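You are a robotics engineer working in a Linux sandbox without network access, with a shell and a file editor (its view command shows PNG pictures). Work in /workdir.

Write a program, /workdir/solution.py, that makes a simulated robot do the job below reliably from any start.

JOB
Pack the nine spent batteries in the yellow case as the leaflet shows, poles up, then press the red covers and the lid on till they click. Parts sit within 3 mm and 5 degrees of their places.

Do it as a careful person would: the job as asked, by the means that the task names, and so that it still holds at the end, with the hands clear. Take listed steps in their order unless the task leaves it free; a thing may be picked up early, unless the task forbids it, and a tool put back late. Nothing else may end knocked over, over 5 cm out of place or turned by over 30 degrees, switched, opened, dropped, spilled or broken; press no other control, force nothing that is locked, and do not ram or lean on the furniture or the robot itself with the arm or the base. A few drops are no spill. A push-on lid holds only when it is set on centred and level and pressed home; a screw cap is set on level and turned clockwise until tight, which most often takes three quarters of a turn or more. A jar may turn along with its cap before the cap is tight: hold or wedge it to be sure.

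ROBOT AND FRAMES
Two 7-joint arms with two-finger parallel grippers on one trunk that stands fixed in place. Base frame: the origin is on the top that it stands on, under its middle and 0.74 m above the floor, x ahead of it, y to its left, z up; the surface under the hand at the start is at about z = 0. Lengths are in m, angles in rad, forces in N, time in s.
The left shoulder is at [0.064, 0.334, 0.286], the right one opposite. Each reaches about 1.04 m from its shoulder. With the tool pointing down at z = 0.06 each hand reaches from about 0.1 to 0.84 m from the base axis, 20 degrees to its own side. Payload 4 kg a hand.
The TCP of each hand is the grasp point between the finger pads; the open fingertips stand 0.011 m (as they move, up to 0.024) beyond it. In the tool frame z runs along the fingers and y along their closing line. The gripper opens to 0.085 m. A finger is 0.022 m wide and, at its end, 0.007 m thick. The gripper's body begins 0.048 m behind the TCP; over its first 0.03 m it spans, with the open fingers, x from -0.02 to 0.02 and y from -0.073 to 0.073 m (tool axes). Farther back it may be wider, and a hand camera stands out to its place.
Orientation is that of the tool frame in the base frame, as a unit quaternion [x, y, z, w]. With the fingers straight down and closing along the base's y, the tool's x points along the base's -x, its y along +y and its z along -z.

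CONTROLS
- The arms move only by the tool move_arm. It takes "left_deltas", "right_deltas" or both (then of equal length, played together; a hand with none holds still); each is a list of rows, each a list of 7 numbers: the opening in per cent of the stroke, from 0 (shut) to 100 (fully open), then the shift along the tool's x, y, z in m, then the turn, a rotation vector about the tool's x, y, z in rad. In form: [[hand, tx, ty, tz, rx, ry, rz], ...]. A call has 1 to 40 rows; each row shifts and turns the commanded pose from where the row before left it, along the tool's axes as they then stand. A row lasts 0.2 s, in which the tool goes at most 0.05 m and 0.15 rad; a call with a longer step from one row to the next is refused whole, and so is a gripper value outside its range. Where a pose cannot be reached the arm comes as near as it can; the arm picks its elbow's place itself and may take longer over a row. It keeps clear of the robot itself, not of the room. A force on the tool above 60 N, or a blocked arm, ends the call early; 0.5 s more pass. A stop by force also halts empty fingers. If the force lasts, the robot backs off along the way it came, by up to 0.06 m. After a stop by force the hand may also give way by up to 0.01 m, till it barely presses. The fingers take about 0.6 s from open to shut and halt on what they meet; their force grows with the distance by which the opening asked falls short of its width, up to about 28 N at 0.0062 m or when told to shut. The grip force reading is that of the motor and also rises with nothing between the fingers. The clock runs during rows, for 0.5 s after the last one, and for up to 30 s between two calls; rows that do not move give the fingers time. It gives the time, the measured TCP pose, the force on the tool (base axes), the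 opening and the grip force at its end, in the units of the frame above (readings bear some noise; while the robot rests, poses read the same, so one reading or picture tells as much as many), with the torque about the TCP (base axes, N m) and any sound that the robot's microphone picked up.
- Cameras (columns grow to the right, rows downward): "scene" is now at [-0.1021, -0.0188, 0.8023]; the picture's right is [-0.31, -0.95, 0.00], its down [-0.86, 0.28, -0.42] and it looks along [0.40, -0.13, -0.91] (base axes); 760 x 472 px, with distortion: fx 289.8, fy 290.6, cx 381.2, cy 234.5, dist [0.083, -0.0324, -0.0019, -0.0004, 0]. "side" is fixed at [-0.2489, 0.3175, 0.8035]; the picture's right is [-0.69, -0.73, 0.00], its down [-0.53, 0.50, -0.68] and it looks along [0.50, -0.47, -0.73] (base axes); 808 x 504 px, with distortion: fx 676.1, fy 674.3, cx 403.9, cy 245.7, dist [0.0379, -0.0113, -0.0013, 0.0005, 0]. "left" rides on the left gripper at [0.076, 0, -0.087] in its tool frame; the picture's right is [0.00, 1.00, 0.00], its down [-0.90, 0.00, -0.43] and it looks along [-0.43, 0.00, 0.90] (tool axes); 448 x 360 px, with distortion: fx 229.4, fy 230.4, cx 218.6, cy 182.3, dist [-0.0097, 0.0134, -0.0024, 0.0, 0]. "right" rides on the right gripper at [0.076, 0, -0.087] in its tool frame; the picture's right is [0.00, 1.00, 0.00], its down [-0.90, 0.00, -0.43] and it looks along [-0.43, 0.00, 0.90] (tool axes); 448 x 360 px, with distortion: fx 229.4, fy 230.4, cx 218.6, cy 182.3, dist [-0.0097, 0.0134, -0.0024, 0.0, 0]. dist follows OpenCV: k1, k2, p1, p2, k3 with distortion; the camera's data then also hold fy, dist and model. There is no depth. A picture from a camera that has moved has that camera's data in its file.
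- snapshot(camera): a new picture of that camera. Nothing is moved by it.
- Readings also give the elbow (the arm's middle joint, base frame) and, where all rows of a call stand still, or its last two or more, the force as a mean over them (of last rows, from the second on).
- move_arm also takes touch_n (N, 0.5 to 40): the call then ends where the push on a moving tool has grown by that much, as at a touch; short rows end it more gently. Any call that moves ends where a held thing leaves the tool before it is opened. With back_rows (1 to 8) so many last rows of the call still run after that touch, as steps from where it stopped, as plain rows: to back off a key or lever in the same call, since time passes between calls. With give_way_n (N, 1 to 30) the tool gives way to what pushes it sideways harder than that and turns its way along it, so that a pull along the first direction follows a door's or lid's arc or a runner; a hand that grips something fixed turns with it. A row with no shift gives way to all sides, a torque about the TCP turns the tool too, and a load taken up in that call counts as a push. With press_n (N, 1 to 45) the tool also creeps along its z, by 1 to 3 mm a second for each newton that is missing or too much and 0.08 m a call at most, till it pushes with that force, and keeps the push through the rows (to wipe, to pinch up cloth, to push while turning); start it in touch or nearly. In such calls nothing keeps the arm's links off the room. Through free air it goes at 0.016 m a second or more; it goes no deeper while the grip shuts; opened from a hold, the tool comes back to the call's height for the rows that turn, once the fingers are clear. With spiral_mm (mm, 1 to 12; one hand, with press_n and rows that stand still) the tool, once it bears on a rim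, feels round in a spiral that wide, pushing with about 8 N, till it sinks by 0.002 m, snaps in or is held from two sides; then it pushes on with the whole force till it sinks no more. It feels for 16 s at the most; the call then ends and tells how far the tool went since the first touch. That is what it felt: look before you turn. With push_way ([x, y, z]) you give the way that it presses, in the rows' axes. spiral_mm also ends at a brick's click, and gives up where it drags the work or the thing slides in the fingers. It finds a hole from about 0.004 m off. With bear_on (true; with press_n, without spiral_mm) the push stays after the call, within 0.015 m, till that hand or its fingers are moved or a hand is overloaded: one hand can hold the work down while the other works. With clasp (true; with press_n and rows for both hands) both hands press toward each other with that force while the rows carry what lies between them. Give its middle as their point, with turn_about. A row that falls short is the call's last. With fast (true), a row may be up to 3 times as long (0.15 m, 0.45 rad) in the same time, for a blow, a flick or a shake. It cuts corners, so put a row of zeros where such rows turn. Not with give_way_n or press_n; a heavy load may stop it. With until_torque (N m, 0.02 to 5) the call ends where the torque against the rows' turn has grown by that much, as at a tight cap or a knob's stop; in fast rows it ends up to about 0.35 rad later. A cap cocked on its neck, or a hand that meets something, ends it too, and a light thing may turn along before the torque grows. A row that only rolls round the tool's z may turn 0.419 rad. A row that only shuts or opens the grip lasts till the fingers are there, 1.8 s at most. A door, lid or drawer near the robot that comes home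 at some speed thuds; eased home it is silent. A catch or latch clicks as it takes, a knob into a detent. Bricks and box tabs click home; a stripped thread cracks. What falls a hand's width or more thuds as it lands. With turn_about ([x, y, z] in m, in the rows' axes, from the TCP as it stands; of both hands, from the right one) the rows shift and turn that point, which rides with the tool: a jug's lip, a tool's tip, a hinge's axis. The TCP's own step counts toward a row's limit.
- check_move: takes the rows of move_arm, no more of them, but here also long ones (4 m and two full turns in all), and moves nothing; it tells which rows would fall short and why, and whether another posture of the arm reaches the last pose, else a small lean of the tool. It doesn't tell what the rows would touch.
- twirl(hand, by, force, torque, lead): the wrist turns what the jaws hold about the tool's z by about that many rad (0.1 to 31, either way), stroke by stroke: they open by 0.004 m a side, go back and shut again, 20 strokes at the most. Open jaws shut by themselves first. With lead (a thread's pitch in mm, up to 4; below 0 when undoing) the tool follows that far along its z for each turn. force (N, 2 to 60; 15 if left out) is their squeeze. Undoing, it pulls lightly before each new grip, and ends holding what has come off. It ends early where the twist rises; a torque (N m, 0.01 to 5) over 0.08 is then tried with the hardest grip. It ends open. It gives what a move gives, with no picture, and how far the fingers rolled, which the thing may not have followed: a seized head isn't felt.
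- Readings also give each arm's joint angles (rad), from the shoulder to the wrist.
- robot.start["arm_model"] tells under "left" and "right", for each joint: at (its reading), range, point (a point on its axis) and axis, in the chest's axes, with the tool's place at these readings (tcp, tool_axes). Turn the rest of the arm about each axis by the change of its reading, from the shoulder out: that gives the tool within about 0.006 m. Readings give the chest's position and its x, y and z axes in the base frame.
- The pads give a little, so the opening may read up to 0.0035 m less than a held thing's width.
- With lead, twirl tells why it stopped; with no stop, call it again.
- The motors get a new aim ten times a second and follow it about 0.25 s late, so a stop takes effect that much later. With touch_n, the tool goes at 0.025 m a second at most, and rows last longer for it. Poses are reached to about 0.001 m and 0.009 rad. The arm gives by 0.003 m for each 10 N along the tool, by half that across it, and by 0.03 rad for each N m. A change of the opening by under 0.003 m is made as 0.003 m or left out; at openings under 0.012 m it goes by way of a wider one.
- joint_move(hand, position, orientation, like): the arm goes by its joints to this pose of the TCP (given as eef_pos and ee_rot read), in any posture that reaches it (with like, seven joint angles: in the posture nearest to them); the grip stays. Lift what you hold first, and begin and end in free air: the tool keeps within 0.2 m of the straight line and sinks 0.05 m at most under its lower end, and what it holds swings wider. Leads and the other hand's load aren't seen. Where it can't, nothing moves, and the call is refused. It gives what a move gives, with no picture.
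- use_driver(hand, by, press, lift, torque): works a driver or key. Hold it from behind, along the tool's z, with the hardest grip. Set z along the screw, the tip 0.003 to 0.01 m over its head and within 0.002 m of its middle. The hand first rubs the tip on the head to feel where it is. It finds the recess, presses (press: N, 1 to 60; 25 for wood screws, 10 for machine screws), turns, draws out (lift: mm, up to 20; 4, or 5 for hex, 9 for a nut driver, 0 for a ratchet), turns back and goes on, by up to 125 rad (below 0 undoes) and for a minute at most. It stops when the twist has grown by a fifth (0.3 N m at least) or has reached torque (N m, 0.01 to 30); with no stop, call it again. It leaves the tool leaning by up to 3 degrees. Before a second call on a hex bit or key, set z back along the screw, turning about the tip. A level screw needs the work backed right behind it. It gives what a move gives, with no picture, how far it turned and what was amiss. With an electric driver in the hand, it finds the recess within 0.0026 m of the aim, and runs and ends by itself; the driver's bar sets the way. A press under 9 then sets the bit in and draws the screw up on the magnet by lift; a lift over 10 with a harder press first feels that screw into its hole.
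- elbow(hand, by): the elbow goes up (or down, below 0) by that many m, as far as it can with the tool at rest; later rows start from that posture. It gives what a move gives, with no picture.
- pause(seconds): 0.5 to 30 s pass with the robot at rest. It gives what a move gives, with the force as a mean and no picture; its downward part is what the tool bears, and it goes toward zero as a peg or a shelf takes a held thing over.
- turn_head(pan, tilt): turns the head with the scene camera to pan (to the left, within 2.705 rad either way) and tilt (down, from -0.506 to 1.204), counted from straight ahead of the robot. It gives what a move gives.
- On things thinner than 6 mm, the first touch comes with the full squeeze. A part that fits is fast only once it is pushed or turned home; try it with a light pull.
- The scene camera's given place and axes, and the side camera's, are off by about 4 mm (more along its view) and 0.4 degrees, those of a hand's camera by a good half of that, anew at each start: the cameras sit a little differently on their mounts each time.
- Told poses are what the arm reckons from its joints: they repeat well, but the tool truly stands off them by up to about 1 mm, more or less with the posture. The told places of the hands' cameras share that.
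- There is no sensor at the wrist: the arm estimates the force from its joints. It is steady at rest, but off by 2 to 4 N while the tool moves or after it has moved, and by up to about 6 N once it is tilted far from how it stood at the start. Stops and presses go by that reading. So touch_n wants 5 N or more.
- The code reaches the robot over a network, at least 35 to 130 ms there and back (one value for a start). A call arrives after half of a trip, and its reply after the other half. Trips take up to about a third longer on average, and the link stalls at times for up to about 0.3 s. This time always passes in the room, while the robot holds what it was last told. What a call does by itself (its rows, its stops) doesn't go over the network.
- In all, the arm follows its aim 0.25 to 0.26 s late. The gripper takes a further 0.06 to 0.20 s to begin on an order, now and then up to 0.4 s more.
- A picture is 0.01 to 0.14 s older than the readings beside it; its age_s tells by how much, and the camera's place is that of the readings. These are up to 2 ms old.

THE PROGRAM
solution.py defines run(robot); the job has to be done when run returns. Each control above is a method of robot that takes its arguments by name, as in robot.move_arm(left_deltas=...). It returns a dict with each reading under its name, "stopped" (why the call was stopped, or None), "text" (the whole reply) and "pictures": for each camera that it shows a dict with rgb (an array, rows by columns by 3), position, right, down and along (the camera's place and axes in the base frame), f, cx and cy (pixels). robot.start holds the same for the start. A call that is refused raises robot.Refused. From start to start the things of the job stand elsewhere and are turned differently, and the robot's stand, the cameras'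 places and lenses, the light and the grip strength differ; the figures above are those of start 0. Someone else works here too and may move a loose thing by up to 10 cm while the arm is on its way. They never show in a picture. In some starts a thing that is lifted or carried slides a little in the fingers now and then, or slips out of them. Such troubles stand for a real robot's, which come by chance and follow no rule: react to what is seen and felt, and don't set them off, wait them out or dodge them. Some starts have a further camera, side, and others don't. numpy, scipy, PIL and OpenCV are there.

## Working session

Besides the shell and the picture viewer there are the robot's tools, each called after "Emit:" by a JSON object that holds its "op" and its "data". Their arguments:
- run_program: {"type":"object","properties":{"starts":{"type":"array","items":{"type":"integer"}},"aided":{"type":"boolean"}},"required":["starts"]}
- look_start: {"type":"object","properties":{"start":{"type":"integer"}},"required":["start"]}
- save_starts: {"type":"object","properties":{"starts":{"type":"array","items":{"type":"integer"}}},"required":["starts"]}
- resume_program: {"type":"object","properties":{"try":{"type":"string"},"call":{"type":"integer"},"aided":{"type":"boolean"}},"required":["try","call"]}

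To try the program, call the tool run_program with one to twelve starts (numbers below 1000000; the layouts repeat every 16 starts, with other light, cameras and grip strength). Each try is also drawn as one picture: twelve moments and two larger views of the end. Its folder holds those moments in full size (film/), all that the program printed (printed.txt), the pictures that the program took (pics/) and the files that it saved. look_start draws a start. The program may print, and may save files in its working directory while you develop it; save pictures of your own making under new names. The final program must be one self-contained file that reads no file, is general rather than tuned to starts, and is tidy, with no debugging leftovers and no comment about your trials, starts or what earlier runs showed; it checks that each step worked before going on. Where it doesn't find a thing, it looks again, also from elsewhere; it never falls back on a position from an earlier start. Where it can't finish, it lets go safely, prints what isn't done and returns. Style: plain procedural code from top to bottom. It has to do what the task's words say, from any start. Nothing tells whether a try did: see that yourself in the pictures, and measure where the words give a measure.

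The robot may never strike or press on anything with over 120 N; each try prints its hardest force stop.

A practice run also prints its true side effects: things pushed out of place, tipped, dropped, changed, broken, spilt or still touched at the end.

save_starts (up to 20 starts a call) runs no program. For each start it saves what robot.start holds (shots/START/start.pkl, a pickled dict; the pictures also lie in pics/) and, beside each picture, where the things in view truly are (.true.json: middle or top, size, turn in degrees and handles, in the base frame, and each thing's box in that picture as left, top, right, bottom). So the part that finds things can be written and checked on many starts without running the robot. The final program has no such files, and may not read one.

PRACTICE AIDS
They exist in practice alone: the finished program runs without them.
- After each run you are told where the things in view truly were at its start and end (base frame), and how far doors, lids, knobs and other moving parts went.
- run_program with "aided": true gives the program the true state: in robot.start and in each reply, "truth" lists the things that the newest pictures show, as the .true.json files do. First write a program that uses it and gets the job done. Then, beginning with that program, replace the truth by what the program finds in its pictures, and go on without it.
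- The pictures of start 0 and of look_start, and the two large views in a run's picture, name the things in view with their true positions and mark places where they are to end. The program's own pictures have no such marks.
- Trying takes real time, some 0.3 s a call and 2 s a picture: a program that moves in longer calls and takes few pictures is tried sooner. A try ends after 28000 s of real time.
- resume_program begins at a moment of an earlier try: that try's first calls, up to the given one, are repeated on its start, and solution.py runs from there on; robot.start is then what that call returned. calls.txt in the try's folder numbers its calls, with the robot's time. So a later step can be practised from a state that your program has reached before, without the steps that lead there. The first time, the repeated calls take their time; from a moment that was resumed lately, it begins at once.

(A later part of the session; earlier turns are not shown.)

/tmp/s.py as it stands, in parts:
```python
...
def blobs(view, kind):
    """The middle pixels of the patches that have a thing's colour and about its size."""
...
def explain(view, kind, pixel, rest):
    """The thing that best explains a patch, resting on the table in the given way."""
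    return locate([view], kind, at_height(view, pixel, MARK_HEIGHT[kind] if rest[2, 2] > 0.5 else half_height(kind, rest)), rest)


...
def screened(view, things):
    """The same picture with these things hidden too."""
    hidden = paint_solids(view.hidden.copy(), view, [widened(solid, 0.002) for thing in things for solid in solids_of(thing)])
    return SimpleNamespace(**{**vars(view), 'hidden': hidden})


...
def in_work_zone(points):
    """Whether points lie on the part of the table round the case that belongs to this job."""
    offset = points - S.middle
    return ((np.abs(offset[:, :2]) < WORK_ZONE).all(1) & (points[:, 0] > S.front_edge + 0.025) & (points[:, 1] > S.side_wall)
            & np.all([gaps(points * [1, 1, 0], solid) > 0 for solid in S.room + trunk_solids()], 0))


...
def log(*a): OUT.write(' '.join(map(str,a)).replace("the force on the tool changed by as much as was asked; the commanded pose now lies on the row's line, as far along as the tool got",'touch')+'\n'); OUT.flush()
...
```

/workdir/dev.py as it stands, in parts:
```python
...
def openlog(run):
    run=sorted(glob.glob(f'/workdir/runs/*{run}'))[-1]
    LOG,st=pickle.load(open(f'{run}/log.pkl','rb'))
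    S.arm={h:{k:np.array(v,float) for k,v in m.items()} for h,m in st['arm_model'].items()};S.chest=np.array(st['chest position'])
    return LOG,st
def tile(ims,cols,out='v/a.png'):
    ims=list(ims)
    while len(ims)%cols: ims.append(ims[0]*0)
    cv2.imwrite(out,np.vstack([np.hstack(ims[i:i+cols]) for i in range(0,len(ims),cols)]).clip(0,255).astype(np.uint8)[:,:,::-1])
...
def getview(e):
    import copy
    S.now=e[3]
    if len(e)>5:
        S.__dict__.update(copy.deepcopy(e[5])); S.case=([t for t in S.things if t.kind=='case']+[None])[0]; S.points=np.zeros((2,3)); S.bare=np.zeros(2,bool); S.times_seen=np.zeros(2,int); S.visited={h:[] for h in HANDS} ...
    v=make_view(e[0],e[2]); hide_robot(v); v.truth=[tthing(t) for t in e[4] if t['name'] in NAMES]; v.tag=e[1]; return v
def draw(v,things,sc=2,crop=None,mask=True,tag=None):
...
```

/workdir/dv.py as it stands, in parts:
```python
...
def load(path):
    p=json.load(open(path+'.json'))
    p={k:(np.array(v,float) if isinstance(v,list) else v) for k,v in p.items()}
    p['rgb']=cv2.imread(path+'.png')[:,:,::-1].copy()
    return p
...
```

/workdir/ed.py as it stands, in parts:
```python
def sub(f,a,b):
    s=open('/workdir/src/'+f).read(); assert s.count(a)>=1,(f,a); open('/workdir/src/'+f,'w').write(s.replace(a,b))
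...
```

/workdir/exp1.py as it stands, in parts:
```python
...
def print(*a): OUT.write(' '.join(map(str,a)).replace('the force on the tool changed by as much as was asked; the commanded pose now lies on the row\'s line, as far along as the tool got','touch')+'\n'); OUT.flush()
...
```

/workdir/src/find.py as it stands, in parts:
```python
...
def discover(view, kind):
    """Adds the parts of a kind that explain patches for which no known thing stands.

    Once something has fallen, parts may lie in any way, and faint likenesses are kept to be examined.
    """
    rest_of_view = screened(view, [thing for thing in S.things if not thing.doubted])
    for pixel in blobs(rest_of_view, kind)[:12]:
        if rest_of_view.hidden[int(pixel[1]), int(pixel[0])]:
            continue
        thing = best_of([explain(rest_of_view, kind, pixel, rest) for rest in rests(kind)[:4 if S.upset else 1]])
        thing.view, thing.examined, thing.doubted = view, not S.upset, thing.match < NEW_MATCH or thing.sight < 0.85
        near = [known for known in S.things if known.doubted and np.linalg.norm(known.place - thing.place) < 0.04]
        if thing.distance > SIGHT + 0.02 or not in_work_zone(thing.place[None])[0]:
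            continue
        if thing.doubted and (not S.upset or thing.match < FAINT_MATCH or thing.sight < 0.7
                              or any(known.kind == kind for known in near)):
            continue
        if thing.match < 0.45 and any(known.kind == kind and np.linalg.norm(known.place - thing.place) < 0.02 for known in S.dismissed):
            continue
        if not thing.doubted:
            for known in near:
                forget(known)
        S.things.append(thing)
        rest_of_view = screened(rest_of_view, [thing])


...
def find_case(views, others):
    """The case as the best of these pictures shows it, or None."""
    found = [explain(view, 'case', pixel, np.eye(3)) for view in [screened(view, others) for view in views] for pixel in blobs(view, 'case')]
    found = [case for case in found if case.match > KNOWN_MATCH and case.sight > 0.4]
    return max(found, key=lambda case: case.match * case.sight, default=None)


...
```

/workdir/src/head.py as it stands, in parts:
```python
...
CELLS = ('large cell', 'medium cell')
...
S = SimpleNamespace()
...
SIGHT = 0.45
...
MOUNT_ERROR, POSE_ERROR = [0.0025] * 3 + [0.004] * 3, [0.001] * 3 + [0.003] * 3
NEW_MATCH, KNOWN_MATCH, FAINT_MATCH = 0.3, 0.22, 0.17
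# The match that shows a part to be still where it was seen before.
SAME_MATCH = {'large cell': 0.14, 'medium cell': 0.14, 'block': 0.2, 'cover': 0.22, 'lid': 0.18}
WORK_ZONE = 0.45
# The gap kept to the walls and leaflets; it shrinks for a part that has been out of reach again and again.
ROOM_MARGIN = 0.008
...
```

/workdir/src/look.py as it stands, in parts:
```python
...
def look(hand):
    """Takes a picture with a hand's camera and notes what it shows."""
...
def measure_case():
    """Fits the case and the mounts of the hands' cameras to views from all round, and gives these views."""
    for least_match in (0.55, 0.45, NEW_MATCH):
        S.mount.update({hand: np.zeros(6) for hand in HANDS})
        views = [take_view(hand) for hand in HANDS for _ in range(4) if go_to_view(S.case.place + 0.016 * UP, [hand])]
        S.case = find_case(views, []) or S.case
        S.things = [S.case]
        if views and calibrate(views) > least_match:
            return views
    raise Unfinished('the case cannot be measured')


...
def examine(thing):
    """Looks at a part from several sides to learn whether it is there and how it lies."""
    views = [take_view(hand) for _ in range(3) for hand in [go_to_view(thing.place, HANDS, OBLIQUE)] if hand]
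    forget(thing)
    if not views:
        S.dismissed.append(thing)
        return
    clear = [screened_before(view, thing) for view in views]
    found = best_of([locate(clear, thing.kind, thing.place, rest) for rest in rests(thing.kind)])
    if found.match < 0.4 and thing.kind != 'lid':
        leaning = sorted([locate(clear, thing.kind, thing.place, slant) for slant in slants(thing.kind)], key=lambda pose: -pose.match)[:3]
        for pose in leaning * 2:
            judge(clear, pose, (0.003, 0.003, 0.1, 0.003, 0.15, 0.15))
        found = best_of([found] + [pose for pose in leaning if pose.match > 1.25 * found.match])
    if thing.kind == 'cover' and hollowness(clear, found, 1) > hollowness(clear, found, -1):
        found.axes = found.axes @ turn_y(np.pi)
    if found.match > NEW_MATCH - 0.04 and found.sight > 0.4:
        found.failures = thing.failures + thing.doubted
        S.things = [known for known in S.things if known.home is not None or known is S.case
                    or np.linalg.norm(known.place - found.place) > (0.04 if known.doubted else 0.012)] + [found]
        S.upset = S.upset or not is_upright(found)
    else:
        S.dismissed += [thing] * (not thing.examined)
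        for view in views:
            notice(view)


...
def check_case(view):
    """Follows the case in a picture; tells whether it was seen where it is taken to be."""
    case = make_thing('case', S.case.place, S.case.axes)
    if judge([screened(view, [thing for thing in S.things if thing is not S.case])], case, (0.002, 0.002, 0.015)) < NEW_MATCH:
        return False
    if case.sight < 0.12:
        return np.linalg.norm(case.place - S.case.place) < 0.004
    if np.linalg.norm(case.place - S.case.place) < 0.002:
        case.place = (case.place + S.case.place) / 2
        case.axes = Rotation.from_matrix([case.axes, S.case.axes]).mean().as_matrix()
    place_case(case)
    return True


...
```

```bash
cd /workdir && cat src/plan.py src/motion.py; cat t43.py; cat build.py; ls runs | tail -5
```

```text
# ---------------------------------------------------------------- the things on the table

def make_thing(kind, place, axes):
    return SimpleNamespace(kind=kind, place=np.array(place, float), axes=np.array(axes, float), home=None,
                           match=0.0, sight=0.0, distance=1.0, view=None, doubted=False, examined=True, failures=0, tried=[])


def half_height(kind, axes):
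    """Half of a part's extent from the table up."""
    if kind in CELLS:
        return abs(axes[2, 2]) * HALF[kind][2] + np.hypot(*axes[2, :2]) * HALF[kind][0]
    return np.abs(axes[2]) @ HALF[kind]


def is_upright(thing):
    return thing.axes[2, 2] > 0.97


def solids_of(thing):
    half = HALF[thing.kind]
    if thing.kind in CELLS:
        return [prism(thing.place, [0, 0, half[2]], half[0], thing.axes)]
    if thing.kind == 'lid':
        return [prism(thing.place - 0.01 * thing.axes[:, 2], half - [0, 0, 0.01], 0, thing.axes),
                prism(thing.place + 0.0325 * thing.axes[:, 2], [0.035, 0.008, 0.01], 0, thing.axes)]
    return [prism(thing.place, half, 0, thing.axes)]


def obstacles(skip=()):
    """All that a hand must keep clear of, with a margin, but for the things in skip."""
    solids = [prism([0, 0, -0.5], [3, 3, 0.5])] + [widened(solid, S.margin) for solid in S.room]
    if S.middle is not None:
        edge = max([S.middle[1] + WORK_ZONE] + [thing.place[1] + 0.11 for thing in S.things])
        solids.append(prism([1.13, edge + 1, 0], [1, 1, 0.21]))
    for thing in S.things:
        if not any(thing is skipped for skipped in skip):
            solids += [widened(solid, 0.002 if thing is S.case or thing.home is not None else 0.003) for solid in solids_of(thing)]
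    return solids


def headroom():
    """The layer over the table in which parts may stand that have not been seen yet."""
    return prism([0, 0, 0], [3, 3, 0.07 if missing('lid') <= 0 else 0.095])


def part_balls(kind):
    """Rows of x, y, z, radius in a part's frame that outline it."""
    half = HALF[kind]
    if kind in CELLS:
        return np.array([(0, 0, z * (half[2] - half[0]), half[0]) for z in (-1, 0, 1)]
                        + [(x * half[0] * 0.53, y * half[0] * 0.53, z * (half[2] - 0.004), 0.004) for x, y, z in product((-1, 1), repeat=3)])
    if kind == 'lid':
        return np.array([(x * 0.1105, y * 0.0505, z, 0.01) for x in np.linspace(-1, 1, 9) for y in (-1, 0, 1) for z in (-0.0325, 0.0125)])
    return np.array([(*(np.array(corner) * (half - 0.004)), 0.004) for corner in product((-1, 1), (-1, 1), (-1, 0, 1))])


# ---------------------------------------------------------------- grasps

def in_case(kind, slot):
    """Where the middle of a part is when it is home."""
    x, y = PLACES[kind][slot]
    return (S.case.place + S.case.axes @ [x, y, 0]) * [1, 1, 0] + [0, 0, SEAT[kind] + HALF[kind][2]]


def grasps(thing, leans, offsets=(0,), askew=False):
    """Ways to take a part as it lies: the tool's place and axes in the part's frame, and the part's width.

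    offsets shift the pads along the part; askew lets them take a box by its corners.
    """
    kind, found = thing.kind, []
    top = thing.place[2] + half_height(kind, thing.axes)
    bottom = 2 * thing.place[2] - top
    lowest = bottom + (TIP_HEIGHT[kind] if is_upright(thing) else max(0.0025, top - bottom - 0.02))
    all_round = [turn_z(angle)[:, 1] for angle in np.radians(np.arange(0, 360, 15))]
    if kind in CELLS and abs(thing.axes[2, 2]) > 0.97:
        lines = [(line, 2 * HALF[kind][0]) for line in all_round]
    elif kind in CELLS:
        lowest = bottom + 0.0025
        lines = [(sign * unit(np.cross(UP, thing.axes[:, 2])), 2 * HALF[kind][0]) for sign in (-1, 1)]
        lines += [(sign * thing.axes[:, 2], 2 * HALF[kind][2]) for sign in (-1, 1) if abs(thing.axes[2, 2]) < 0.25]
    elif kind == 'lid':
        lines = [(sign * thing.axes[:, 1], HANDLE_WIDTH) for sign in (-1, 1)]
    elif askew:
        lines = [(line, round(2 * np.abs(line @ thing.axes) @ HALF[kind], 3)) for line in all_round]
    else:
        lines = [(sign * thing.axes[:, i], 2 * HALF[kind][i]) for i in range(3) for sign in (-1, 1) if abs(thing.axes[2, i]) < 0.25]
    pad = np.array([(x, 0, -z) for x in np.linspace(-0.011, 0.011, 12) for z in np.linspace(0, 0.036, 19)])
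    for (line, width), lean, offset in product(lines, np.radians(leans), offsets):
        axes = tool_axes(np.arctan2(-line[0], line[1]), lean)
        points = (pad + [0, 0, tip_reach(width)]) @ axes.T
        rise = lowest - points[:, 2].min()
        patch = points[points[:, 2] + rise < top].mean(0)
        place = np.r_[thing.place[:2] - patch[:2], rise] + offset * np.cross(UP, axes[:, 1])
        found.append(SimpleNamespace(place=thing.axes.T @ (place - thing.place), axes=thing.axes.T @ axes, width=width,
                                     least_width=0.012 if askew else width, cost=60 * abs(offset) + 1.5 * askew))
    return found


def load_balls(kind, grasp):
    """The balls of a hand that holds a part."""
    balls = part_balls(kind)
    balls[:, :3] = (balls[:, :3] - grasp.place) @ grasp.axes
    return np.vstack([hand_balls(grasp.width), balls])


def carried_by(hand):
    return load_balls(S.held[0].kind, S.grip) if S.held and hand == S.working else hand_balls(S.opening[hand])


def posture_cost(q):
    """Grows as the elbow or the wrist straightens and as the elbow swings to the side."""
    return 2 * max(0, 0.9 - q[3]) + 0.6 * abs(np.sin(q[2]) * np.sin(q[1])) + 1.5 * max(0, 0.35 - q[5]) + 0.5 * max(0, abs(q[4]) - 1.6)


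def stations(hand, thing, ways, poses, upward, solids, spare):
    """Clear postures for each way of holding a part at each of its poses, with the way in from above, cheapest first.

    upward tells whether the hand leaves straight up or back along its own z; spare is the added opening.
    """
    found = []
    for width in {way.width for way in ways}:
        pairs = [(i, pose) for i, way in enumerate(ways) if way.width == width for pose in poses(way)]
        if not pairs:
            continue
        place = np.array([pose[0] + pose[1] @ ways[i].place for i, pose in pairs])
        axes = np.array([pose[1] @ ways[i].axes for i, pose in pairs])
        rise = np.array([max(0.03, CARRY_HEIGHT - pose[0][2] + half_height(thing.kind, pose[1])) for _, pose in pairs])
        out = rise[:, None] * (np.array([0, 0, 1.0]) if upward else axes[:, :, 2] / np.minimum(axes[:, 2:, 2], -0.6))
        balls = hand_balls(width + spare)
        fits = np.flatnonzero((axes[:, 2, 2] < -0.6) & (tool_slack(place, axes, balls, solids + trunk_solids()) > 0))
        if not len(fits):
            continue
        q, index = postures(hand, place[fits], axes[fits])
        index, room, limits = fits[index], np.full(len(q), 0.05), np.full(len(q), 1.0)
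        for share in (0, 0.33, 0.67, 1):
            if not len(q):
                break
            q, arrived = inverse(hand, q, place[index] + share * out[index], axes[index], 3 if share else 0)
            limits = np.minimum(limits, limit_room(hand, q))
            room = np.minimum(room, arm_slack(hand, q, balls, solids[1:]) - (0.003 if share == 1 else 0))
            good = arrived & (room > 0) & (limits > 0.04)
            q, index, room, limits = q[good], index[good], room[good], limits[good]
        for posture, k, gap, limit in zip(q, index, room, limits):
            lean = np.arccos(-axes[k, 2, 2].clip(-1, 1))
            cost = 3 * lean + 150 * max(0, 0.012 - gap) + 4 * max(0, 0.25 - limit) + posture_cost(posture)
            found.append(SimpleNamespace(way=pairs[k][0], pose=pairs[k][1], place=place[k], axes=axes[k], out=out[k], q=posture, cost=cost))
    return sorted(found, key=lambda station: station.cost)


def leaves_clear(thing, way, station, solids):
    """Whether the part in the hand stays clear of the rest on the straight way out."""
    shares = np.linspace(0.15, 1, 6)[:, None]
    balls = load_balls(thing.kind, way)[len(hand_balls(0)):]
    return tool_slack(station.place + shares * station.out, np.tile(station.axes, (6, 1, 1)), balls, solids[1:] + trunk_solids()).min() > -0.003


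def home_poses(kind, slot):
    """For a way of holding a part, the turns in which it may sit in its place."""
    def poses(way):
        if kind not in CELLS:
            return [(in_case(kind, slot), S.case.axes @ turn_z(angle)) for angle in (0, np.pi)]
        spin = np.arctan2(way.axes[1, 1], way.axes[0, 1])
        return [(in_case(kind, slot), S.case.axes @ turn_z(angle - spin)) for angle in np.radians([0, 60, 90, 120, 180, 240, 270, 300])]
    return poses


def plan_transfers(thing, ways, poses, into_case):
    """Plans to take a part in one of these ways and set it down at one of its poses: hand, grasp, where taken, where set."""
    solids, plans = obstacles([thing]), []
    ways = [way for way in ways if poses(way)]
    for hand in HANDS:
        takes = stations(hand, thing, ways, lambda way: [(thing.place, thing.axes)], False, solids, PICK_SPARE[thing.kind])
        cheapest = sorted({take.way: take for take in takes[::-1]}.values(), key=lambda take: take.cost)
        usable = [take.way for take in cheapest if leaves_clear(thing, ways[take.way], take, solids)][:None if into_case else 10]
        sets = stations(hand, thing, [ways[way] for way in usable], poses, into_case, solids, RELEASE_SPARE)
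        for k, way in enumerate(usable):
            for take, put in product([t for t in takes if t.way == way][:3], [s for s in sets if s.way == k][:8]):
                cost = (take.cost + put.cost + 0.2 * np.abs(take.q - put.q).max() + 0.1 * np.abs(take.q - joints(hand)).max()
                        + 0.5 * (hand != S.working) + 2 * max(0, -take.axes[2, 0]) + ways[way].cost
                        + 2 * sum(np.abs(take.q - failed).max() < 0.3 for failed in thing.tried))
                plans.append(SimpleNamespace(hand=hand, way=ways[way], take=take, put=put, cost=cost))
    return plans


def best_plans(thing, stages, poses, into_case):
    """Plans by ever more awkward grasps till one is good enough, best first."""
    plans = []
    for stage in stages:
        if not plans or plans[0].cost > (2.5 if into_case else 4):
            plans = sorted(plans + plan_transfers(thing, grasps(thing, *stage), poses, into_case), key=lambda plan: plan.cost)
    return plans


# ---------------------------------------------------------------- paths

def leg_is_clear(hand, start, end, carried, solids):
    """Whether the straight way in the joints is clear; the margin fades in from what both ends have."""
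    shares = np.linspace(0, 1, int(np.abs(end - start).max() / 0.03) + 3)
    room = arm_slack(hand, start + shares[:, None] * (end - start), carried, solids)
    steps = np.arange(len(shares))
    wanted = np.minimum(0.008, np.minimum(room[0] + 0.001 * steps, room[-1] + 0.001 * steps[::-1]) - 0.002)
    return (room >= wanted).all()


def waypoints(hand, q, nudges, shifts, carried, solids):
    """The clear ones of the postures in which the tool is shifted from where it is at each row of q."""
    _, _, tcp, tool = forward(hand, q)
    q, _ = inverse(hand, q + nudges, tcp + shifts, tool, 5)
    return q[(limit_room(hand, q) > 0.05) & (arm_slack(hand, q, carried, solids) > 0.012)]


def find_path(hand, start, goal, carried, solids, attempt=0):
    """Postures from start to goal with clear straight legs between them, or None."""
    if attempt == 0 and leg_is_clear(hand, start, goal, carried, solids):
        return [start, goal]
    rng, count = np.random.default_rng(attempt), 240
    ends, lifts = map(np.array, zip(*product((start, goal), LIFTS)))
    raised = waypoints(hand, ends, 0, lifts, carried, solids)
    shares, reach = np.clip(rng.uniform(-0.2, 1.2, (count, 1)), 0, 1), rng.uniform(0.1, 1, (count, 1)) ** 2
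    scattered = waypoints(hand, start + shares * (goal - start), reach * rng.normal(0, 0.3, (count, 7)),
                          reach * (rng.normal(0, 0.08, (count, 3)) + [0, 0, 0.2]), carried, solids)
    nodes = np.vstack([start, goal, raised, PARKED, *S.visited[hand][-12:], scattered])
    lengths = np.linalg.norm((nodes[:, None] - nodes) * [1, 1.5, 1, 1.5, 0.5, 1, 0.3], axis=2) + 0.25
    lengths[:2 + len(raised), :2 + len(raised)] *= 1 if attempt % 2 else 0.6
    lengths[0, 1] = lengths[1, 0] = 0
    verified = set()
    for _ in range(250):
        distance, before = dijkstra(lengths, indices=1, return_predecessors=True)
        if not np.isfinite(distance[0]):
            return None
        route = [0]
        while route[-1] != 1:
            route.append(before[route[-1]])
        for a, b in zip(route, route[1:]):
            if (a, b) not in verified and not leg_is_clear(hand, nodes[a], nodes[b], carried, solids):
                lengths[a, b] = lengths[b, a] = 0
                break
            verified.add((a, b))
        else:
            return list(nodes[route])
    return None


def short_legs(hand, start, end):
    """The ends of legs short enough for the tool to stay near the straight line."""
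    tcp = forward(hand, np.linspace(start, end, 13))[2]
    stray = np.linalg.norm(tcp - np.linspace(tcp[0], tcp[-1], 13), axis=1).max()
    if stray < 0.13 and tcp[:, 2].min() > min(tcp[0, 2], tcp[-1, 2]) - 0.03:
        return [end]
    return short_legs(hand, start, (start + end) / 2) + short_legs(hand, (start + end) / 2, end)
# ---------------------------------------------------------------- moving

def other(hand):
    return HANDS[1 - HANDS.index(hand)]


def joints(hand):
    return np.array(S.now[hand + '_joint angles'])


def tool_pose(hand):
    return np.array(S.now[hand + '_eef_pos']), Rotation.from_quat(S.now[hand + '_ee_rot']).as_matrix()


def play(hand, steps, **options):
    """Runs rows of shifts and turns with the opening that the hand has been given."""
    opening = float(np.clip(100 * S.opening[hand] / STROKE, 0, 100))
    S.now = S.robot.move_arm(**{hand + '_deltas': [[opening, *map(float, step)] for step in steps]}, **options)
    S.clicked = S.clicked or any(sound in str(S.now.get('heard')) for sound in ('snap', 'click'))


def set_opening(hand, opening):
    if opening != S.opening[hand]:
        S.opening[hand] = opening
        play(hand, np.zeros((1, 6)))


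def move(hand, place, axes, step=0.03, **options):
    """Takes the tool straight to a pose and tells whether it got there."""
    start, start_axes = tool_pose(hand)
    turn = Rotation.from_matrix(start_axes.T @ axes).as_rotvec()
    count = int(min(38, max(np.linalg.norm(place - start) / step, np.linalg.norm(turn) / 0.1))) + 1
    turned = start_axes @ Rotation.from_rotvec(np.arange(count)[:, None] * turn / count).as_matrix()
    steps = np.hstack([(place - start) @ turned, np.tile(turn, (count, 1))]) / count
    play(hand, np.vstack([steps, np.zeros((1, 6))]), **options)
    return not S.now['stopped'] and np.linalg.norm(tool_pose(hand)[0] - place) < 0.003


def shift(hand, by, step=0.03, **options):
    place, axes = tool_pose(hand)
    return move(hand, place + by, axes, step, **options)


def travel(hand, goal):
    """Takes an arm through free air to a posture and tells whether it got there."""
    for attempt in range(6):
        path = find_path(hand, joints(hand), goal, carried_by(hand), obstacles() + [headroom()], attempt)
        if path is not None and follow(hand, path):
            return True
        if S.held and not holding(S.working):
            break
        if attempt % 2:
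            rise(hand)
    return False


def rise(hand):
    """Lifts the tool a little if that brings the arm no nearer to anything."""
    place, axes = tool_pose(hand)
    q, arrived = inverse(hand, joints(hand), place + 0.06 * UP, axes)
    if arrived[0] and leg_is_clear(hand, joints(hand), q[0], carried_by(hand), obstacles()):
        shift(hand, 0.06 * UP)


def follow(hand, path):
    S.visited[hand] += path[:-1]
    return all(swing(hand, end) for start, goal in zip(path, path[1:]) for end in short_legs(hand, start, goal))


def swing(hand, posture):
    """Moves the joints straight to a posture, in smaller steps if the robot refuses; tells whether they got there."""
    points, _, tcp, tool = forward(hand, posture)
    try:
        S.now = S.robot.joint_move(hand=hand, position=tcp[0].tolist(), like=posture.tolist(),
                                   orientation=Rotation.from_matrix(tool[0]).as_quat().tolist())
    except S.robot.Refused:
        return np.abs(joints(hand) - posture).max() > 0.4 and swing(hand, (joints(hand) + posture) / 2) and swing(hand, posture)
    return not S.now['stopped'] and np.abs(forward(hand, joints(hand))[0] - points).max() < 0.02 and np.abs(joints(hand) - posture).max() < 0.5
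exec(open('dev.py').read())
LOG,_=openlog('030_start1414'); ims=[]
for i,e in enumerate(LOG[:78]):
    if e[0]=='scene' or i<8: continue
    v=getview(e); t=make_thing('large cell',[.392,.098,.0305],np.eye(3)); u=project(v,t.place)
    d=np.linalg.norm(t.place-v.place)
    if 10<u[0]<438 and 10<u[1]<350 and d<.45:
        r=screened(v,[x for x in S.things if not x.doubted]); m=judge([r],t)
        print(i,e[1],round(d,2),'m',round(m,2),'s',round(t.sight,2),len(blobs(r,'large cell')),[ (x.place[:2]*1e3).round() for x in loose('large cell')])
        ims.append(closeup(r,t,200,str(i)))
tile(ims[:24],8)
import sys
src='\n\n'.join(open(f'/workdir/src/{f}.py').read().strip('\n')+'\n' for f in('head','kin','plan','motion','sight','find','look','job'))
if 'dev' in sys.argv: src+='\n\n'+open('/workdir/spy.py').read()
for extra in sys.argv[2:]: src+='\n\n'+open(extra).read()
open('/workdir/solution.py','w').write(src); compile(src,'s','exec'); print(len(src.splitlines()),'lines')
030_start1215
030_start1301
030_start1414
030_start1513
030_start1612
```

```bash
cd /workdir && cat dev.py spy.py; cat ev.sh rep.sh; ls runs | wc -l; nproc; ls shots | head -40
```

```text
import pickle,json,glob,sys,time
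for f in ('head','kin','plan','motion','sight','find','look','job'): exec(compile(open(f'/workdir/src/{f}.py').read(),f,'exec'))
np.set_printoptions(precision=3,suppress=True,linewidth=200)
NAMES={'large round battery':'large cell','medium round battery':'medium cell','block battery':'block','pole cover':'cover','battery case lid':'lid','battery case':'case'}
S.mount={c:np.zeros(6) for c in('left','right','scene')}; S.margin=ROOM_MARGIN
def openlog(run):
    run=sorted(glob.glob(f'/workdir/runs/*{run}'))[-1]
    LOG,st=pickle.load(open(f'{run}/log.pkl','rb'))
    S.arm={h:{k:np.array(v,float) for k,v in m.items()} for h,m in st['arm_model'].items()};S.chest=np.array(st['chest position'])
    return LOG,st
def tile(ims,cols,out='v/a.png'):
    ims=list(ims)
    while len(ims)%cols: ims.append(ims[0]*0)
    cv2.imwrite(out,np.vstack([np.hstack(ims[i:i+cols]) for i in range(0,len(ims),cols)]).clip(0,255).astype(np.uint8)[:,:,::-1])
PAL={'wood':(120,80,30),'red':(255,0,0),'yellow':(255,255,0),'blue':(0,0,255),'green':(0,255,0),'silver':(120,120,120),'slate':(0,60,90),'spot':(255,0,255)}
def classes(v): return sum(v.colour[k][...,None]*np.array(c) for k,c in PAL.items())
S.models={k:make_model(k) for k in HALF}; S.leaflets=[]
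def tthing(t): 
    th=make_thing(NAMES[t['name']],t['centre'],turn_z(np.radians(t['yaw'])))
    if t['foot_top_z'][0]<.002 and t['tilt']<5: th.place[2]=HALF[th.kind][2]
    th.tilt=t['tilt']
    return th
def getview(e):
    import copy
    S.now=e[3]
    if len(e)>5:
        S.__dict__.update(copy.deepcopy(e[5])); S.case=([t for t in S.things if t.kind=='case']+[None])[0]; S.points=np.zeros((2,3)); S.bare=np.zeros(2,bool); S.times_seen=np.zeros(2,int); S.visited={h:[] for h in HANDS}; S.resting={h:PARKED for h in HANDS}; S.opening={h:S.now[h+'_width'] for h in HANDS}; S.working=e[0]; S.looks=[]; S.dismissed=[]; S.front_edge=-.13; [setattr(t,'examined',getattr(t,'examined',True)) for t in S.things]
    v=make_view(e[0],e[2]); hide_robot(v); v.truth=[tthing(t) for t in e[4] if t['name'] in NAMES]; v.tag=e[1]; return v
def draw(v,things,sc=2,crop=None,mask=True,tag=None):
    im=cv2.resize((255*(v.rgb.clip(0,255)/255)**.8*(1-.3*v.hidden[...,None]*mask)).astype(np.uint8),None,fx=sc,fy=sc,interpolation=cv2.INTER_CUBIC)
    for th in things:
        points, tangents, normals, beyond, colours = S.models[th.kind].edges
        eyes = unit((v.place - th.place) @ th.axes - points); u=((eyes * normals).sum(1) > 0) & ((eyes * beyond).sum(1) <= 0)
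        for p in project(v,points[u]@th.axes.T+th.place): 
            if abs(p).max()<2000: cv2.circle(im,tuple(np.round(((p+.5)*sc-.5)*8).astype(int).tolist()),4,(0,255,255),-1,cv2.LINE_AA,3)
    if crop: im=im[int(crop[1]*sc):int(crop[3]*sc),int(crop[0]*sc):int(crop[2]*sc)].copy()
    cv2.putText(im,v.tag if tag is None else tag,(3,14),0,.5,(255,255,0),1)
    return im
def closeup(v,th,size=230,tag='',outline=True):
    c=project(v,th.place+[0,0,.03*(th.kind=='lid')]); w=v.lens[0,0]*(.06 if th.kind=='lid' else .04)/np.linalg.norm(th.place-v.place)*1.15
    im=draw(v,[th]*outline,3,tag=''); im=cv2.resize(cv2.getRectSubPix(im,(int(6*w),int(6*w)),tuple((c*3+1).clip(0,[1340,1078]).tolist())),(size,size))
    cv2.putText(im,tag,(3,14),0,.45,(255,255,0),1); return im
import pickle,time,traceback,copy,builtins
np.set_printoptions(precision=3,suppress=True,linewidth=200)
NAMES={'large round battery':'large cell','medium round battery':'medium cell','block battery':'block','pole cover':'cover','battery case lid':'lid','battery case':'case'}
LOG=[];REPLIES=[];OUT=open('out.txt','w');DEPTH=[0];TRUTH=[[]]
def log(*a): OUT.write(' '.join(map(str,a)).replace("the force on the tool changed by as much as was asked; the commanded pose now lies on the row's line, as far along as the tool got",'touch')+'\n'); OUT.flush()
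class Spy:
    def __init__(s,r): s.r=r; s.start=r.start; s.Refused=r.Refused; s.n=0
    def __getattr__(s,name):
        def call(**k):
            s.n+=1
            try: r=getattr(s.r,name)(**k)
            except s.r.Refused as e: log('REFUSED',name,e,joints(k.get('hand','left')),np.array(k.get('like',0))); REPLIES.append((name,None)); raise
            REPLIES.append((name,{a:v for a,v in r.items() if a not in('pictures','truth','text') or name=='snapshot'}))
            if name=='snapshot':
                T=r.get('truth',[]); T=T['things'] if isinstance(T,dict) else T; TRUTH[0]=T; cam=k['camera']
                LOG.append((cam,'/'.join(f.name for f in traceback.extract_stack() if f.name in WRAP or f.name=='examine'),r['pictures'][cam],{a:v for a,v in S.now.items() if a not in('pictures','truth','arm_model')},T,
                   dict(things=[slim(t) for t in S.things],held=[slim(t) for t in S.held],mount=copy.deepcopy(S.mount),room=S.room,leaflets=S.leaflets,middle=S.middle,side_wall=getattr(S,'side_wall',0),upset=S.upset,grip=getattr(S,'grip',None),call=s.n)))
            elif name!='turn_head':
                h=k.get('hand') or ('left' if 'left_deltas' in k else 'right')
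                if r['stopped'] or r.get('heard') or 'spiral_mm' in k: log(' '*DEPTH[0],'  #',s.n,name,'SPIRAL' if 'spiral_mm' in k else '',h[0],np.array(r[h+'_eef_pos'])*1e3,'F',r[h+'_force'],'w',r[h+'_width'],r['stopped'] or '',r.get('heard') or '')
            return r
        return call
def slim(t):
    t=copy.copy(t); t.view=None; return t
def brief(a):
    if isinstance(a,SimpleNamespace):
        if hasattr(a,'kind'): return f'{a.kind}{a.place*1e3//1}up{a.axes[2,2]:.0f}'
        if hasattr(a,'take'): return f'plan({a.hand} lean {np.degrees(np.arccos(-a.take.axes[2,2].clip(-1,1))):.0f} cost {a.cost:.1f})'
        return 'ns'
    if isinstance(a,list): return f'[{len(a)}]'
    return '' if callable(a) or (isinstance(a,np.ndarray) and a.size>3) or isinstance(a,dict) else str(a)
def err(t):
    c=[x for x in TRUTH[0] if NAMES.get(x['name'])==t.kind]
    if not c: return 'notruth'
    x=min(c,key=lambda x:np.linalg.norm(x['centre']-t.place)); d=(x['centre']-t.place)*1e3
    return f"err{d.round(1)} tilt{x['tilt']}"+('' if t.kind in CELLS else f" yaw{(x['yaw']-np.degrees(np.arctan2(t.axes[1,0],t.axes[0,0]))+90)%180-90:.0f}")
WRAP='study_room search overview parts_to_take look_at find_case_again pack take close_in set_down put_back relay sink press_home insert finish calibrate find_dropped search_afresh leave_packed'.split()
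def wrap(name):
    f=globals()[name]
    def g(*a,**k):
        log(' '*DEPTH[0]+name,*map(brief,a),'#',S.robot.n,'cpu',round(time.process_time())); DEPTH[0]+=1
        try: r=f(*a,**k)
        finally: DEPTH[0]-=1
        if r is False or name=='calibrate' or (r is None and name in('take','look_at')): log(' '*DEPTH[0]+name,'->',r)
        return r
    globals()[name]=g
for n in WRAP: wrap(n)
_look,_notice,_travel,_check,_run=look,notice,travel,check_case,run
def notice(view):
    before=[(t,t.doubted,t.place) for t in S.things]; _notice(view); p=' '*DEPTH[0]+f'  pic{len(LOG)-1}'
    for t in S.things:
        b=[x for x in before if x[0] is t]
        if not b: log(p,'NEW',brief(t),f'm{t.match:.2f} d{t.distance:.2f}','?'*bool(t.doubted),err(t))
        elif t.doubted and not b[0][1]: log(p,'DOUBT',brief(t),err(t))
        elif np.linalg.norm(t.place-b[0][2])>.003: log(p,'SHIFT',brief(t),(t.place-b[0][2])*1e3,err(t))
    for t,_,_ in before:
        if not any(t is x for x in S.things): log(p,'GONE',brief(t),err(t))
    for t in S.held:
        if TRUTH[0]: log(p,'held',err(t),'case',err(S.case))
_examine,_top=examine,shows_top
def examine(t):
    before=list(S.things); _examine(t); new=[x for x in S.things if not any(x is b for b in before)]
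    log(' '*DEPTH[0],f'examine pic{len(LOG)-1}',brief(t),f'm{t.match:.2f}','->',*([f'{brief(x)} m{x.match:.2f} {err(x)}' for x in new] or ['REJECTED',err(t)]))
def shows_top(view,t):
    r=_top(view,t)
    if not r: log(' '*DEPTH[0],f'NOTOP pic{len(LOG)-1}',brief(t),err(t))
    return r
def travel(hand,goal):
    r=_travel(hand,goal)
    if not r: log(' '*DEPTH[0],'NO TRAVEL',hand,joints(hand),goal)
    return r
def check_case(view):
    p=S.case.place; r=_check(view)
    if not r or np.linalg.norm(p-S.case.place)>.0015: log(' '*DEPTH[0],'CASE',r,(S.case.place-p)*1e3)
    return r
def run(robot):
    spy=Spy(robot)
    try: _run(spy)
    except Exception: log(traceback.format_exc()); print(traceback.format_exc()[-120:])
    finally:
        log('END calls',spy.n,'time',S.now['time_s'],'cpu',round(time.process_time()))
        pickle.dump((LOG,{k:v for k,v in robot.start.items() if k!='pictures'}|{'replies':REPLIES,'f':robot.start['pictures']['scene']['f']}),open('log.pkl','wb'))
#!/bin/bash
# events of one run
grep -n -v -E "held err|look_at \[|SHIFT|parts_to_take|leave_packed|sink |insert plan|take -> None|: touch|hand\): touch|overview|^pack|  search|set_down| snap| click" runs/$1/out.txt | sed -n '/DROP\|left the tool\|False\|relay/,$p' | sed "s/  */ /g; s/stopped in row . (.* hand)//; s/\.\([] ]\)/\1/g; s/large cell/D/g; s/medium cell/C/g" | awk '/ take /{t=$0; next} /close_in .*lean [012]/{next} {print}' | cut -c1-140
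#!/bin/bash
# short report of the newest batch (or given prefix)
n=${1:-$(ls runs | tail -1 | cut -c1-3)}
for d in runs/${n}_*; do echo "== $d $(tail -1 $d/out.txt) spirals $(grep -c SPIRAL $d/out.txt) looks $(grep -c ' look_at \[' $d/out.txt) $(cat $d/printed.txt | head -3 | cut -c1-200)"
grep -E "NOTOP|examine|DROP|NO TRAVEL|CASE|False|None|relay|put_back|press_home|left the tool|Error|above|blocked|REFUSED" $d/out.txt | sed "s/  */ /g; s/^ //; s/\.\([] ]\)/\1/g" | grep -v "take -> None" | cut -c1-130 | head -${2:-12}; done
84
2
0
1
10
11
12
13
14
15
2
3
4
5
6
7
8
9
```

```bash
cd /workdir && ls runs | sed 's/_.*//' | uniq -c | tr '\n' ' '; cat > t44.py <<'EOF'
exec(open('dev.py').read())
import os
rows=[]
for run in sys.argv[2:]:
  for d in sorted(glob.glob(f'runs/{run}_*')):
    if not os.path.exists(d+'/log.pkl'): continue
    LOG,_=openlog(d.split('/')[1])
    n=0
    for i,e in enumerate(LOG):
        if e[0]=='scene' or len(e)<6 or not e[4] or e[5]['middle'] is None or i<14 or i%3: continue
        if n>14: break
        n+=1
        v=getview(e)
        if S.case is None: continue
        keep=[t for t in S.things if t.kind not in CELLS or t.home is not None]+S.held
        S.things=[t for t in S.things if t.kind not in CELLS or t.home is not None]
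        r=screened(v,keep)
        for kind in CELLS:
            for px in blobs(r,kind)[:6]:
                t=explain(r,kind,px,np.eye(3))
                if t.distance>SIGHT+.02 or not in_work_zone(t.place[None])[0]: continue
                tr=[x for x in v.truth if x.kind==kind]
                er=min([np.linalg.norm((x.place-t.place)[:2]) for x in tr],default=1)
                rows.append((d.split('/')[1],i,kind,t.match,t.sight,t.distance,er))
pickle.dump(rows,open(sys.argv[1],'wb'))
EOF
(timeout 550 python3 t44.py /tmp/a.pkl 030 &  timeout 550 python3 t44.py /tmp/b.pkl 029 028; wait); python3 - <<'EOF'
import pickle,numpy as np,os
rows=sum([pickle.load(open(f,'rb')) for f in('/tmp/a.pkl','/tmp/b.pkl') if os.path.exists(f)],[])
print(len(rows))
for kind in('large cell','medium cell'):
    R=np.array([r[3:] for r in rows if r[2]==kind and r[4]>.85])
    print(kind,len(R))
    for lo,hi in((0,.1),(.1,.15),(.15,.2),(.2,.25),(.25,.3),(.3,.4),(.4,1)):
        m=(R[:,0]>=lo)&(R[:,0]<hi)
        print(lo,hi,'n',m.sum(),'err<2mm',(R[m,3]<.002).sum(),'<4',(R[m,3]<.004).sum(),'<10',(R[m,3]<.01).sum(),'ghost',(R[m,3]>=.01).sum())
EOF
```

```text
      1 002       1 003       1 004       1 005       1 006       1 007       1 008       1 009       1 010       6 011       1 012       2 013      10 014       1 015       4 016       4 017       1 018       2 019       6 020       1 021       1 022       1 023       1 024       1 025       8 026      10 027       1 028       6 029       8 030 232
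large cell 76
0 0.1 n 0 err<2mm 0 <4 0 <10 0 ghost 0
0.1 0.15 n 0 err<2mm 0 <4 0 <10 0 ghost 0
0.15 0.2 n 0 err<2mm 0 <4 0 <10 0 ghost 0
0.2 0.25 n 1 err<2mm 1 <4 1 <10 1 ghost 0
0.25 0.3 n 11 err<2mm 11 <4 11 <10 11 ghost 0
0.3 0.4 n 24 err<2mm 23 <4 24 <10 24 ghost 0
0.4 1 n 40 err<2mm 33 <4 38 <10 40 ghost 0
medium cell 72
0 0.1 n 7 err<2mm 0 <4 0 <10 2 ghost 5
0.1 0.15 n 1 err<2mm 0 <4 0 <10 1 ghost 0
0.15 0.2 n 0 err<2mm 0 <4 0 <10 0 ghost 0
0.2 0.25 n 4 err<2mm 3 <4 3 <10 3 ghost 1
0.25 0.3 n 1 err<2mm 1 <4 1 <10 1 ghost 0
0.3 0.4 n 21 err<2mm 20 <4 20 <10 21 ghost 0
0.4 1 n 38 err<2mm 30 <4 37 <10 38 ghost 0
```

```bash
cd /workdir && python3 - <<'EOF'
import pickle,numpy as np,os
rows=sum([pickle.load(open(f,'rb')) for f in('/tmp/a.pkl','/tmp/b.pkl') if os.path.exists(f)],[])
for r in rows:
    if r[3]>.15 and r[6]>.004: print(r[:3],np.round(r[3:],3))
EOF
cat ed.py
```

```text
('030_start1108', 36, 'large cell') [0.242 0.832 0.363 0.005]
('030_start1131', 39, 'large cell') [0.305 0.446 0.245 0.041]
('030_start1301', 45, 'medium cell') [0.233 0.886 0.338 0.19 ]
('030_start1513', 15, 'large cell') [0.512 1.    0.372 0.004]
('030_start1612', 24, 'large cell') [0.565 0.397 0.331 0.008]
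('029_start403', 24, 'large cell') [0.159 0.415 0.392 0.01 ]
('029_start504', 27, 'large cell') [0.191 0.241 0.275 0.007]
('029_start908', 15, 'large cell') [0.483 0.688 0.345 0.007]
('029_start908', 15, 'large cell') [0.445 1.    0.352 0.007]
('029_start908', 15, 'medium cell') [0.333 0.851 0.305 0.006]
('029_start908', 15, 'medium cell') [0.493 1.    0.343 0.008]
def sub(f,a,b):
    s=open('/workdir/src/'+f).read(); assert s.count(a)>=1,(f,a); open('/workdir/src/'+f,'w').write(s.replace(a,b))
def cut(f,a,b,new):
    s=open('/workdir/src/'+f).read(); i=s.index(a); j=s.index(b,i) if b else len(s); open('/workdir/src/'+f,'w').write(s[:i]+new+s[j:])
```

```bash
cd /workdir && cat > t45.py <<'EOF'
exec(open('dev.py').read())
LOG,_=openlog('030_start1301'); v=getview(LOG[45])
keep=[t for t in S.things if t.kind not in CELLS or t.home is not None]+S.held
S.things=[t for t in S.things if t.kind not in CELLS or t.home is not None]
r=screened(v,keep); T=[explain(r,'medium cell',px,np.eye(3)) for px in blobs(r,'medium cell')[:6]]
print([(t.place,t.match) for t in T],[(t.kind,t.place) for t in v.truth], LOG[45][1])
tile([draw(r,T)],1)
EOF
python3 t45.py
```

```text
[(array([0.236, 0.31 , 0.025]), np.float64(0.07891813178759538)), (array([0.242, 0.346, 0.025]), np.float64(0.23289659727792625)), (array([0.371, 0.188, 0.025]), np.float64(0.3951753459157472))] [('case', array([ 0.241, -0.1  ,  0.017])), ('large cell', array([ 0.268, -0.106,  0.039])), ('large cell', array([ 0.265, -0.011,  0.039])), ('large cell', array([ 0.267, -0.058,  0.039])), ('medium cell', array([0.371, 0.188, 0.025])), ('medium cell', array([0.306, 0.168, 0.025])), ('block', array([ 0.197, -0.279,  0.024])), ('block', array([ 0.266, -0.341,  0.024])), ('block', array([ 0.149, -0.335,  0.024])), ('block', array([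 0.247, -0.255,  0.024])), ('cover', array([0.21 , 0.055, 0.006])), ('cover', array([ 0.336, -0.321,  0.006])), ('cover', array([ 0.123, -0.176,  0.006])), ('cover', array([ 0.499, -0.368,  0.006])), ('lid', array([ 0.386, -0.108,  0.043]))] pack/take/close_in
```

View /workdir/v/a.png

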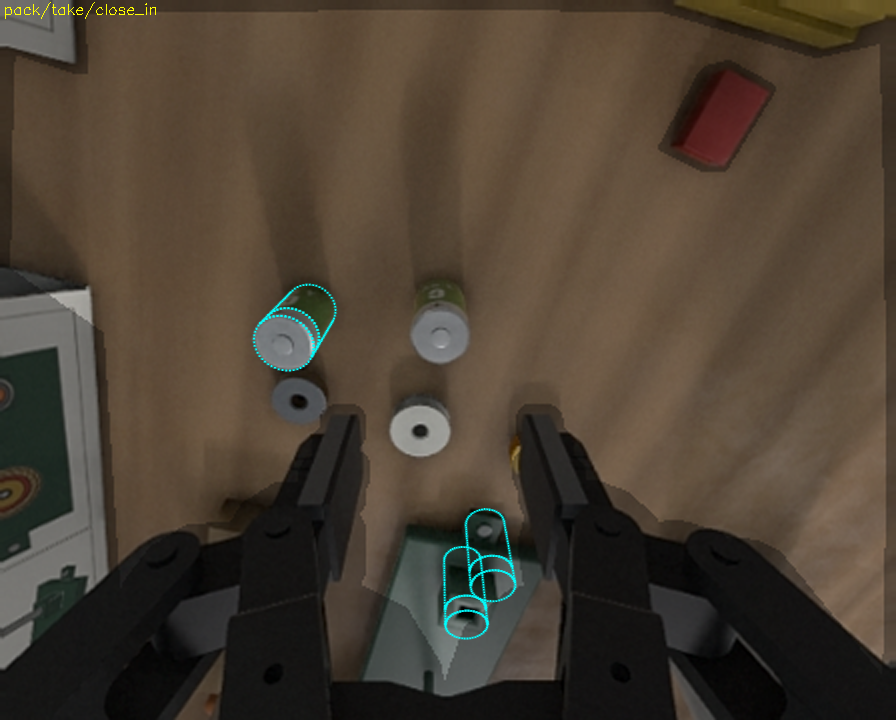

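```bash
cd /workdir && python3 - <<'EOF'
from ed import *
sub('head.py',"""NEW_MATCH, KNOWN_MATCH, FAINT_MATCH = 0.3, 0.22, 0.17
# The match that shows a part to be still where it was seen before.
""","""# The match that shows a new thing, a part that is still where it was seen before, and a likeness worth a closer look.
NEW_MATCH = {'large cell': 0.23, 'medium cell': 0.3, 'block': 0.3, 'cover': 0.3, 'lid': 0.3, 'case': 0.22}
""")
sub('head.py',"WORK_ZONE = 0.45\n","FAINT_MATCH = 0.17\nWORK_ZONE = 0.45\n")
sub('find.py',"thing.match < NEW_MATCH or","thing.match < NEW_MATCH[kind] or")
sub('find.py',"case.match > KNOWN_MATCH","case.match > NEW_MATCH['case']")
sub('look.py',"(0.55, 0.45, NEW_MATCH)","(0.55, 0.45, 0.3)")
sub('look.py',"found.match > NEW_MATCH - 0.04","found.match > NEW_MATCH[thing.kind] - 0.04")
sub('look.py',"(0.002, 0.002, 0.015)) < NEW_MATCH:","(0.002, 0.002, 0.015)) < 0.3:")
EOF
grep -n "NEW_MATCH\|KNOWN_MATCH" src/*.py spy.py; python3 build.py dev
```

```text
src/find.py:146:        thing.view, thing.examined, thing.doubted = view, not S.upset, thing.match < NEW_MATCH[kind] or thing.sight < 0.85
src/find.py:206:    found = [case for case in found if case.match > NEW_MATCH['case'] and case.sight > 0.4]
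src/head.py:52:NEW_MATCH = {'large cell': 0.23, 'medium cell': 0.3, 'block': 0.3, 'cover': 0.3, 'lid': 0.3, 'case': 0.22}
src/look.py:178:    if found.match > NEW_MATCH[thing.kind] - 0.04 and found.sight > 0.4:
1822 lines
```

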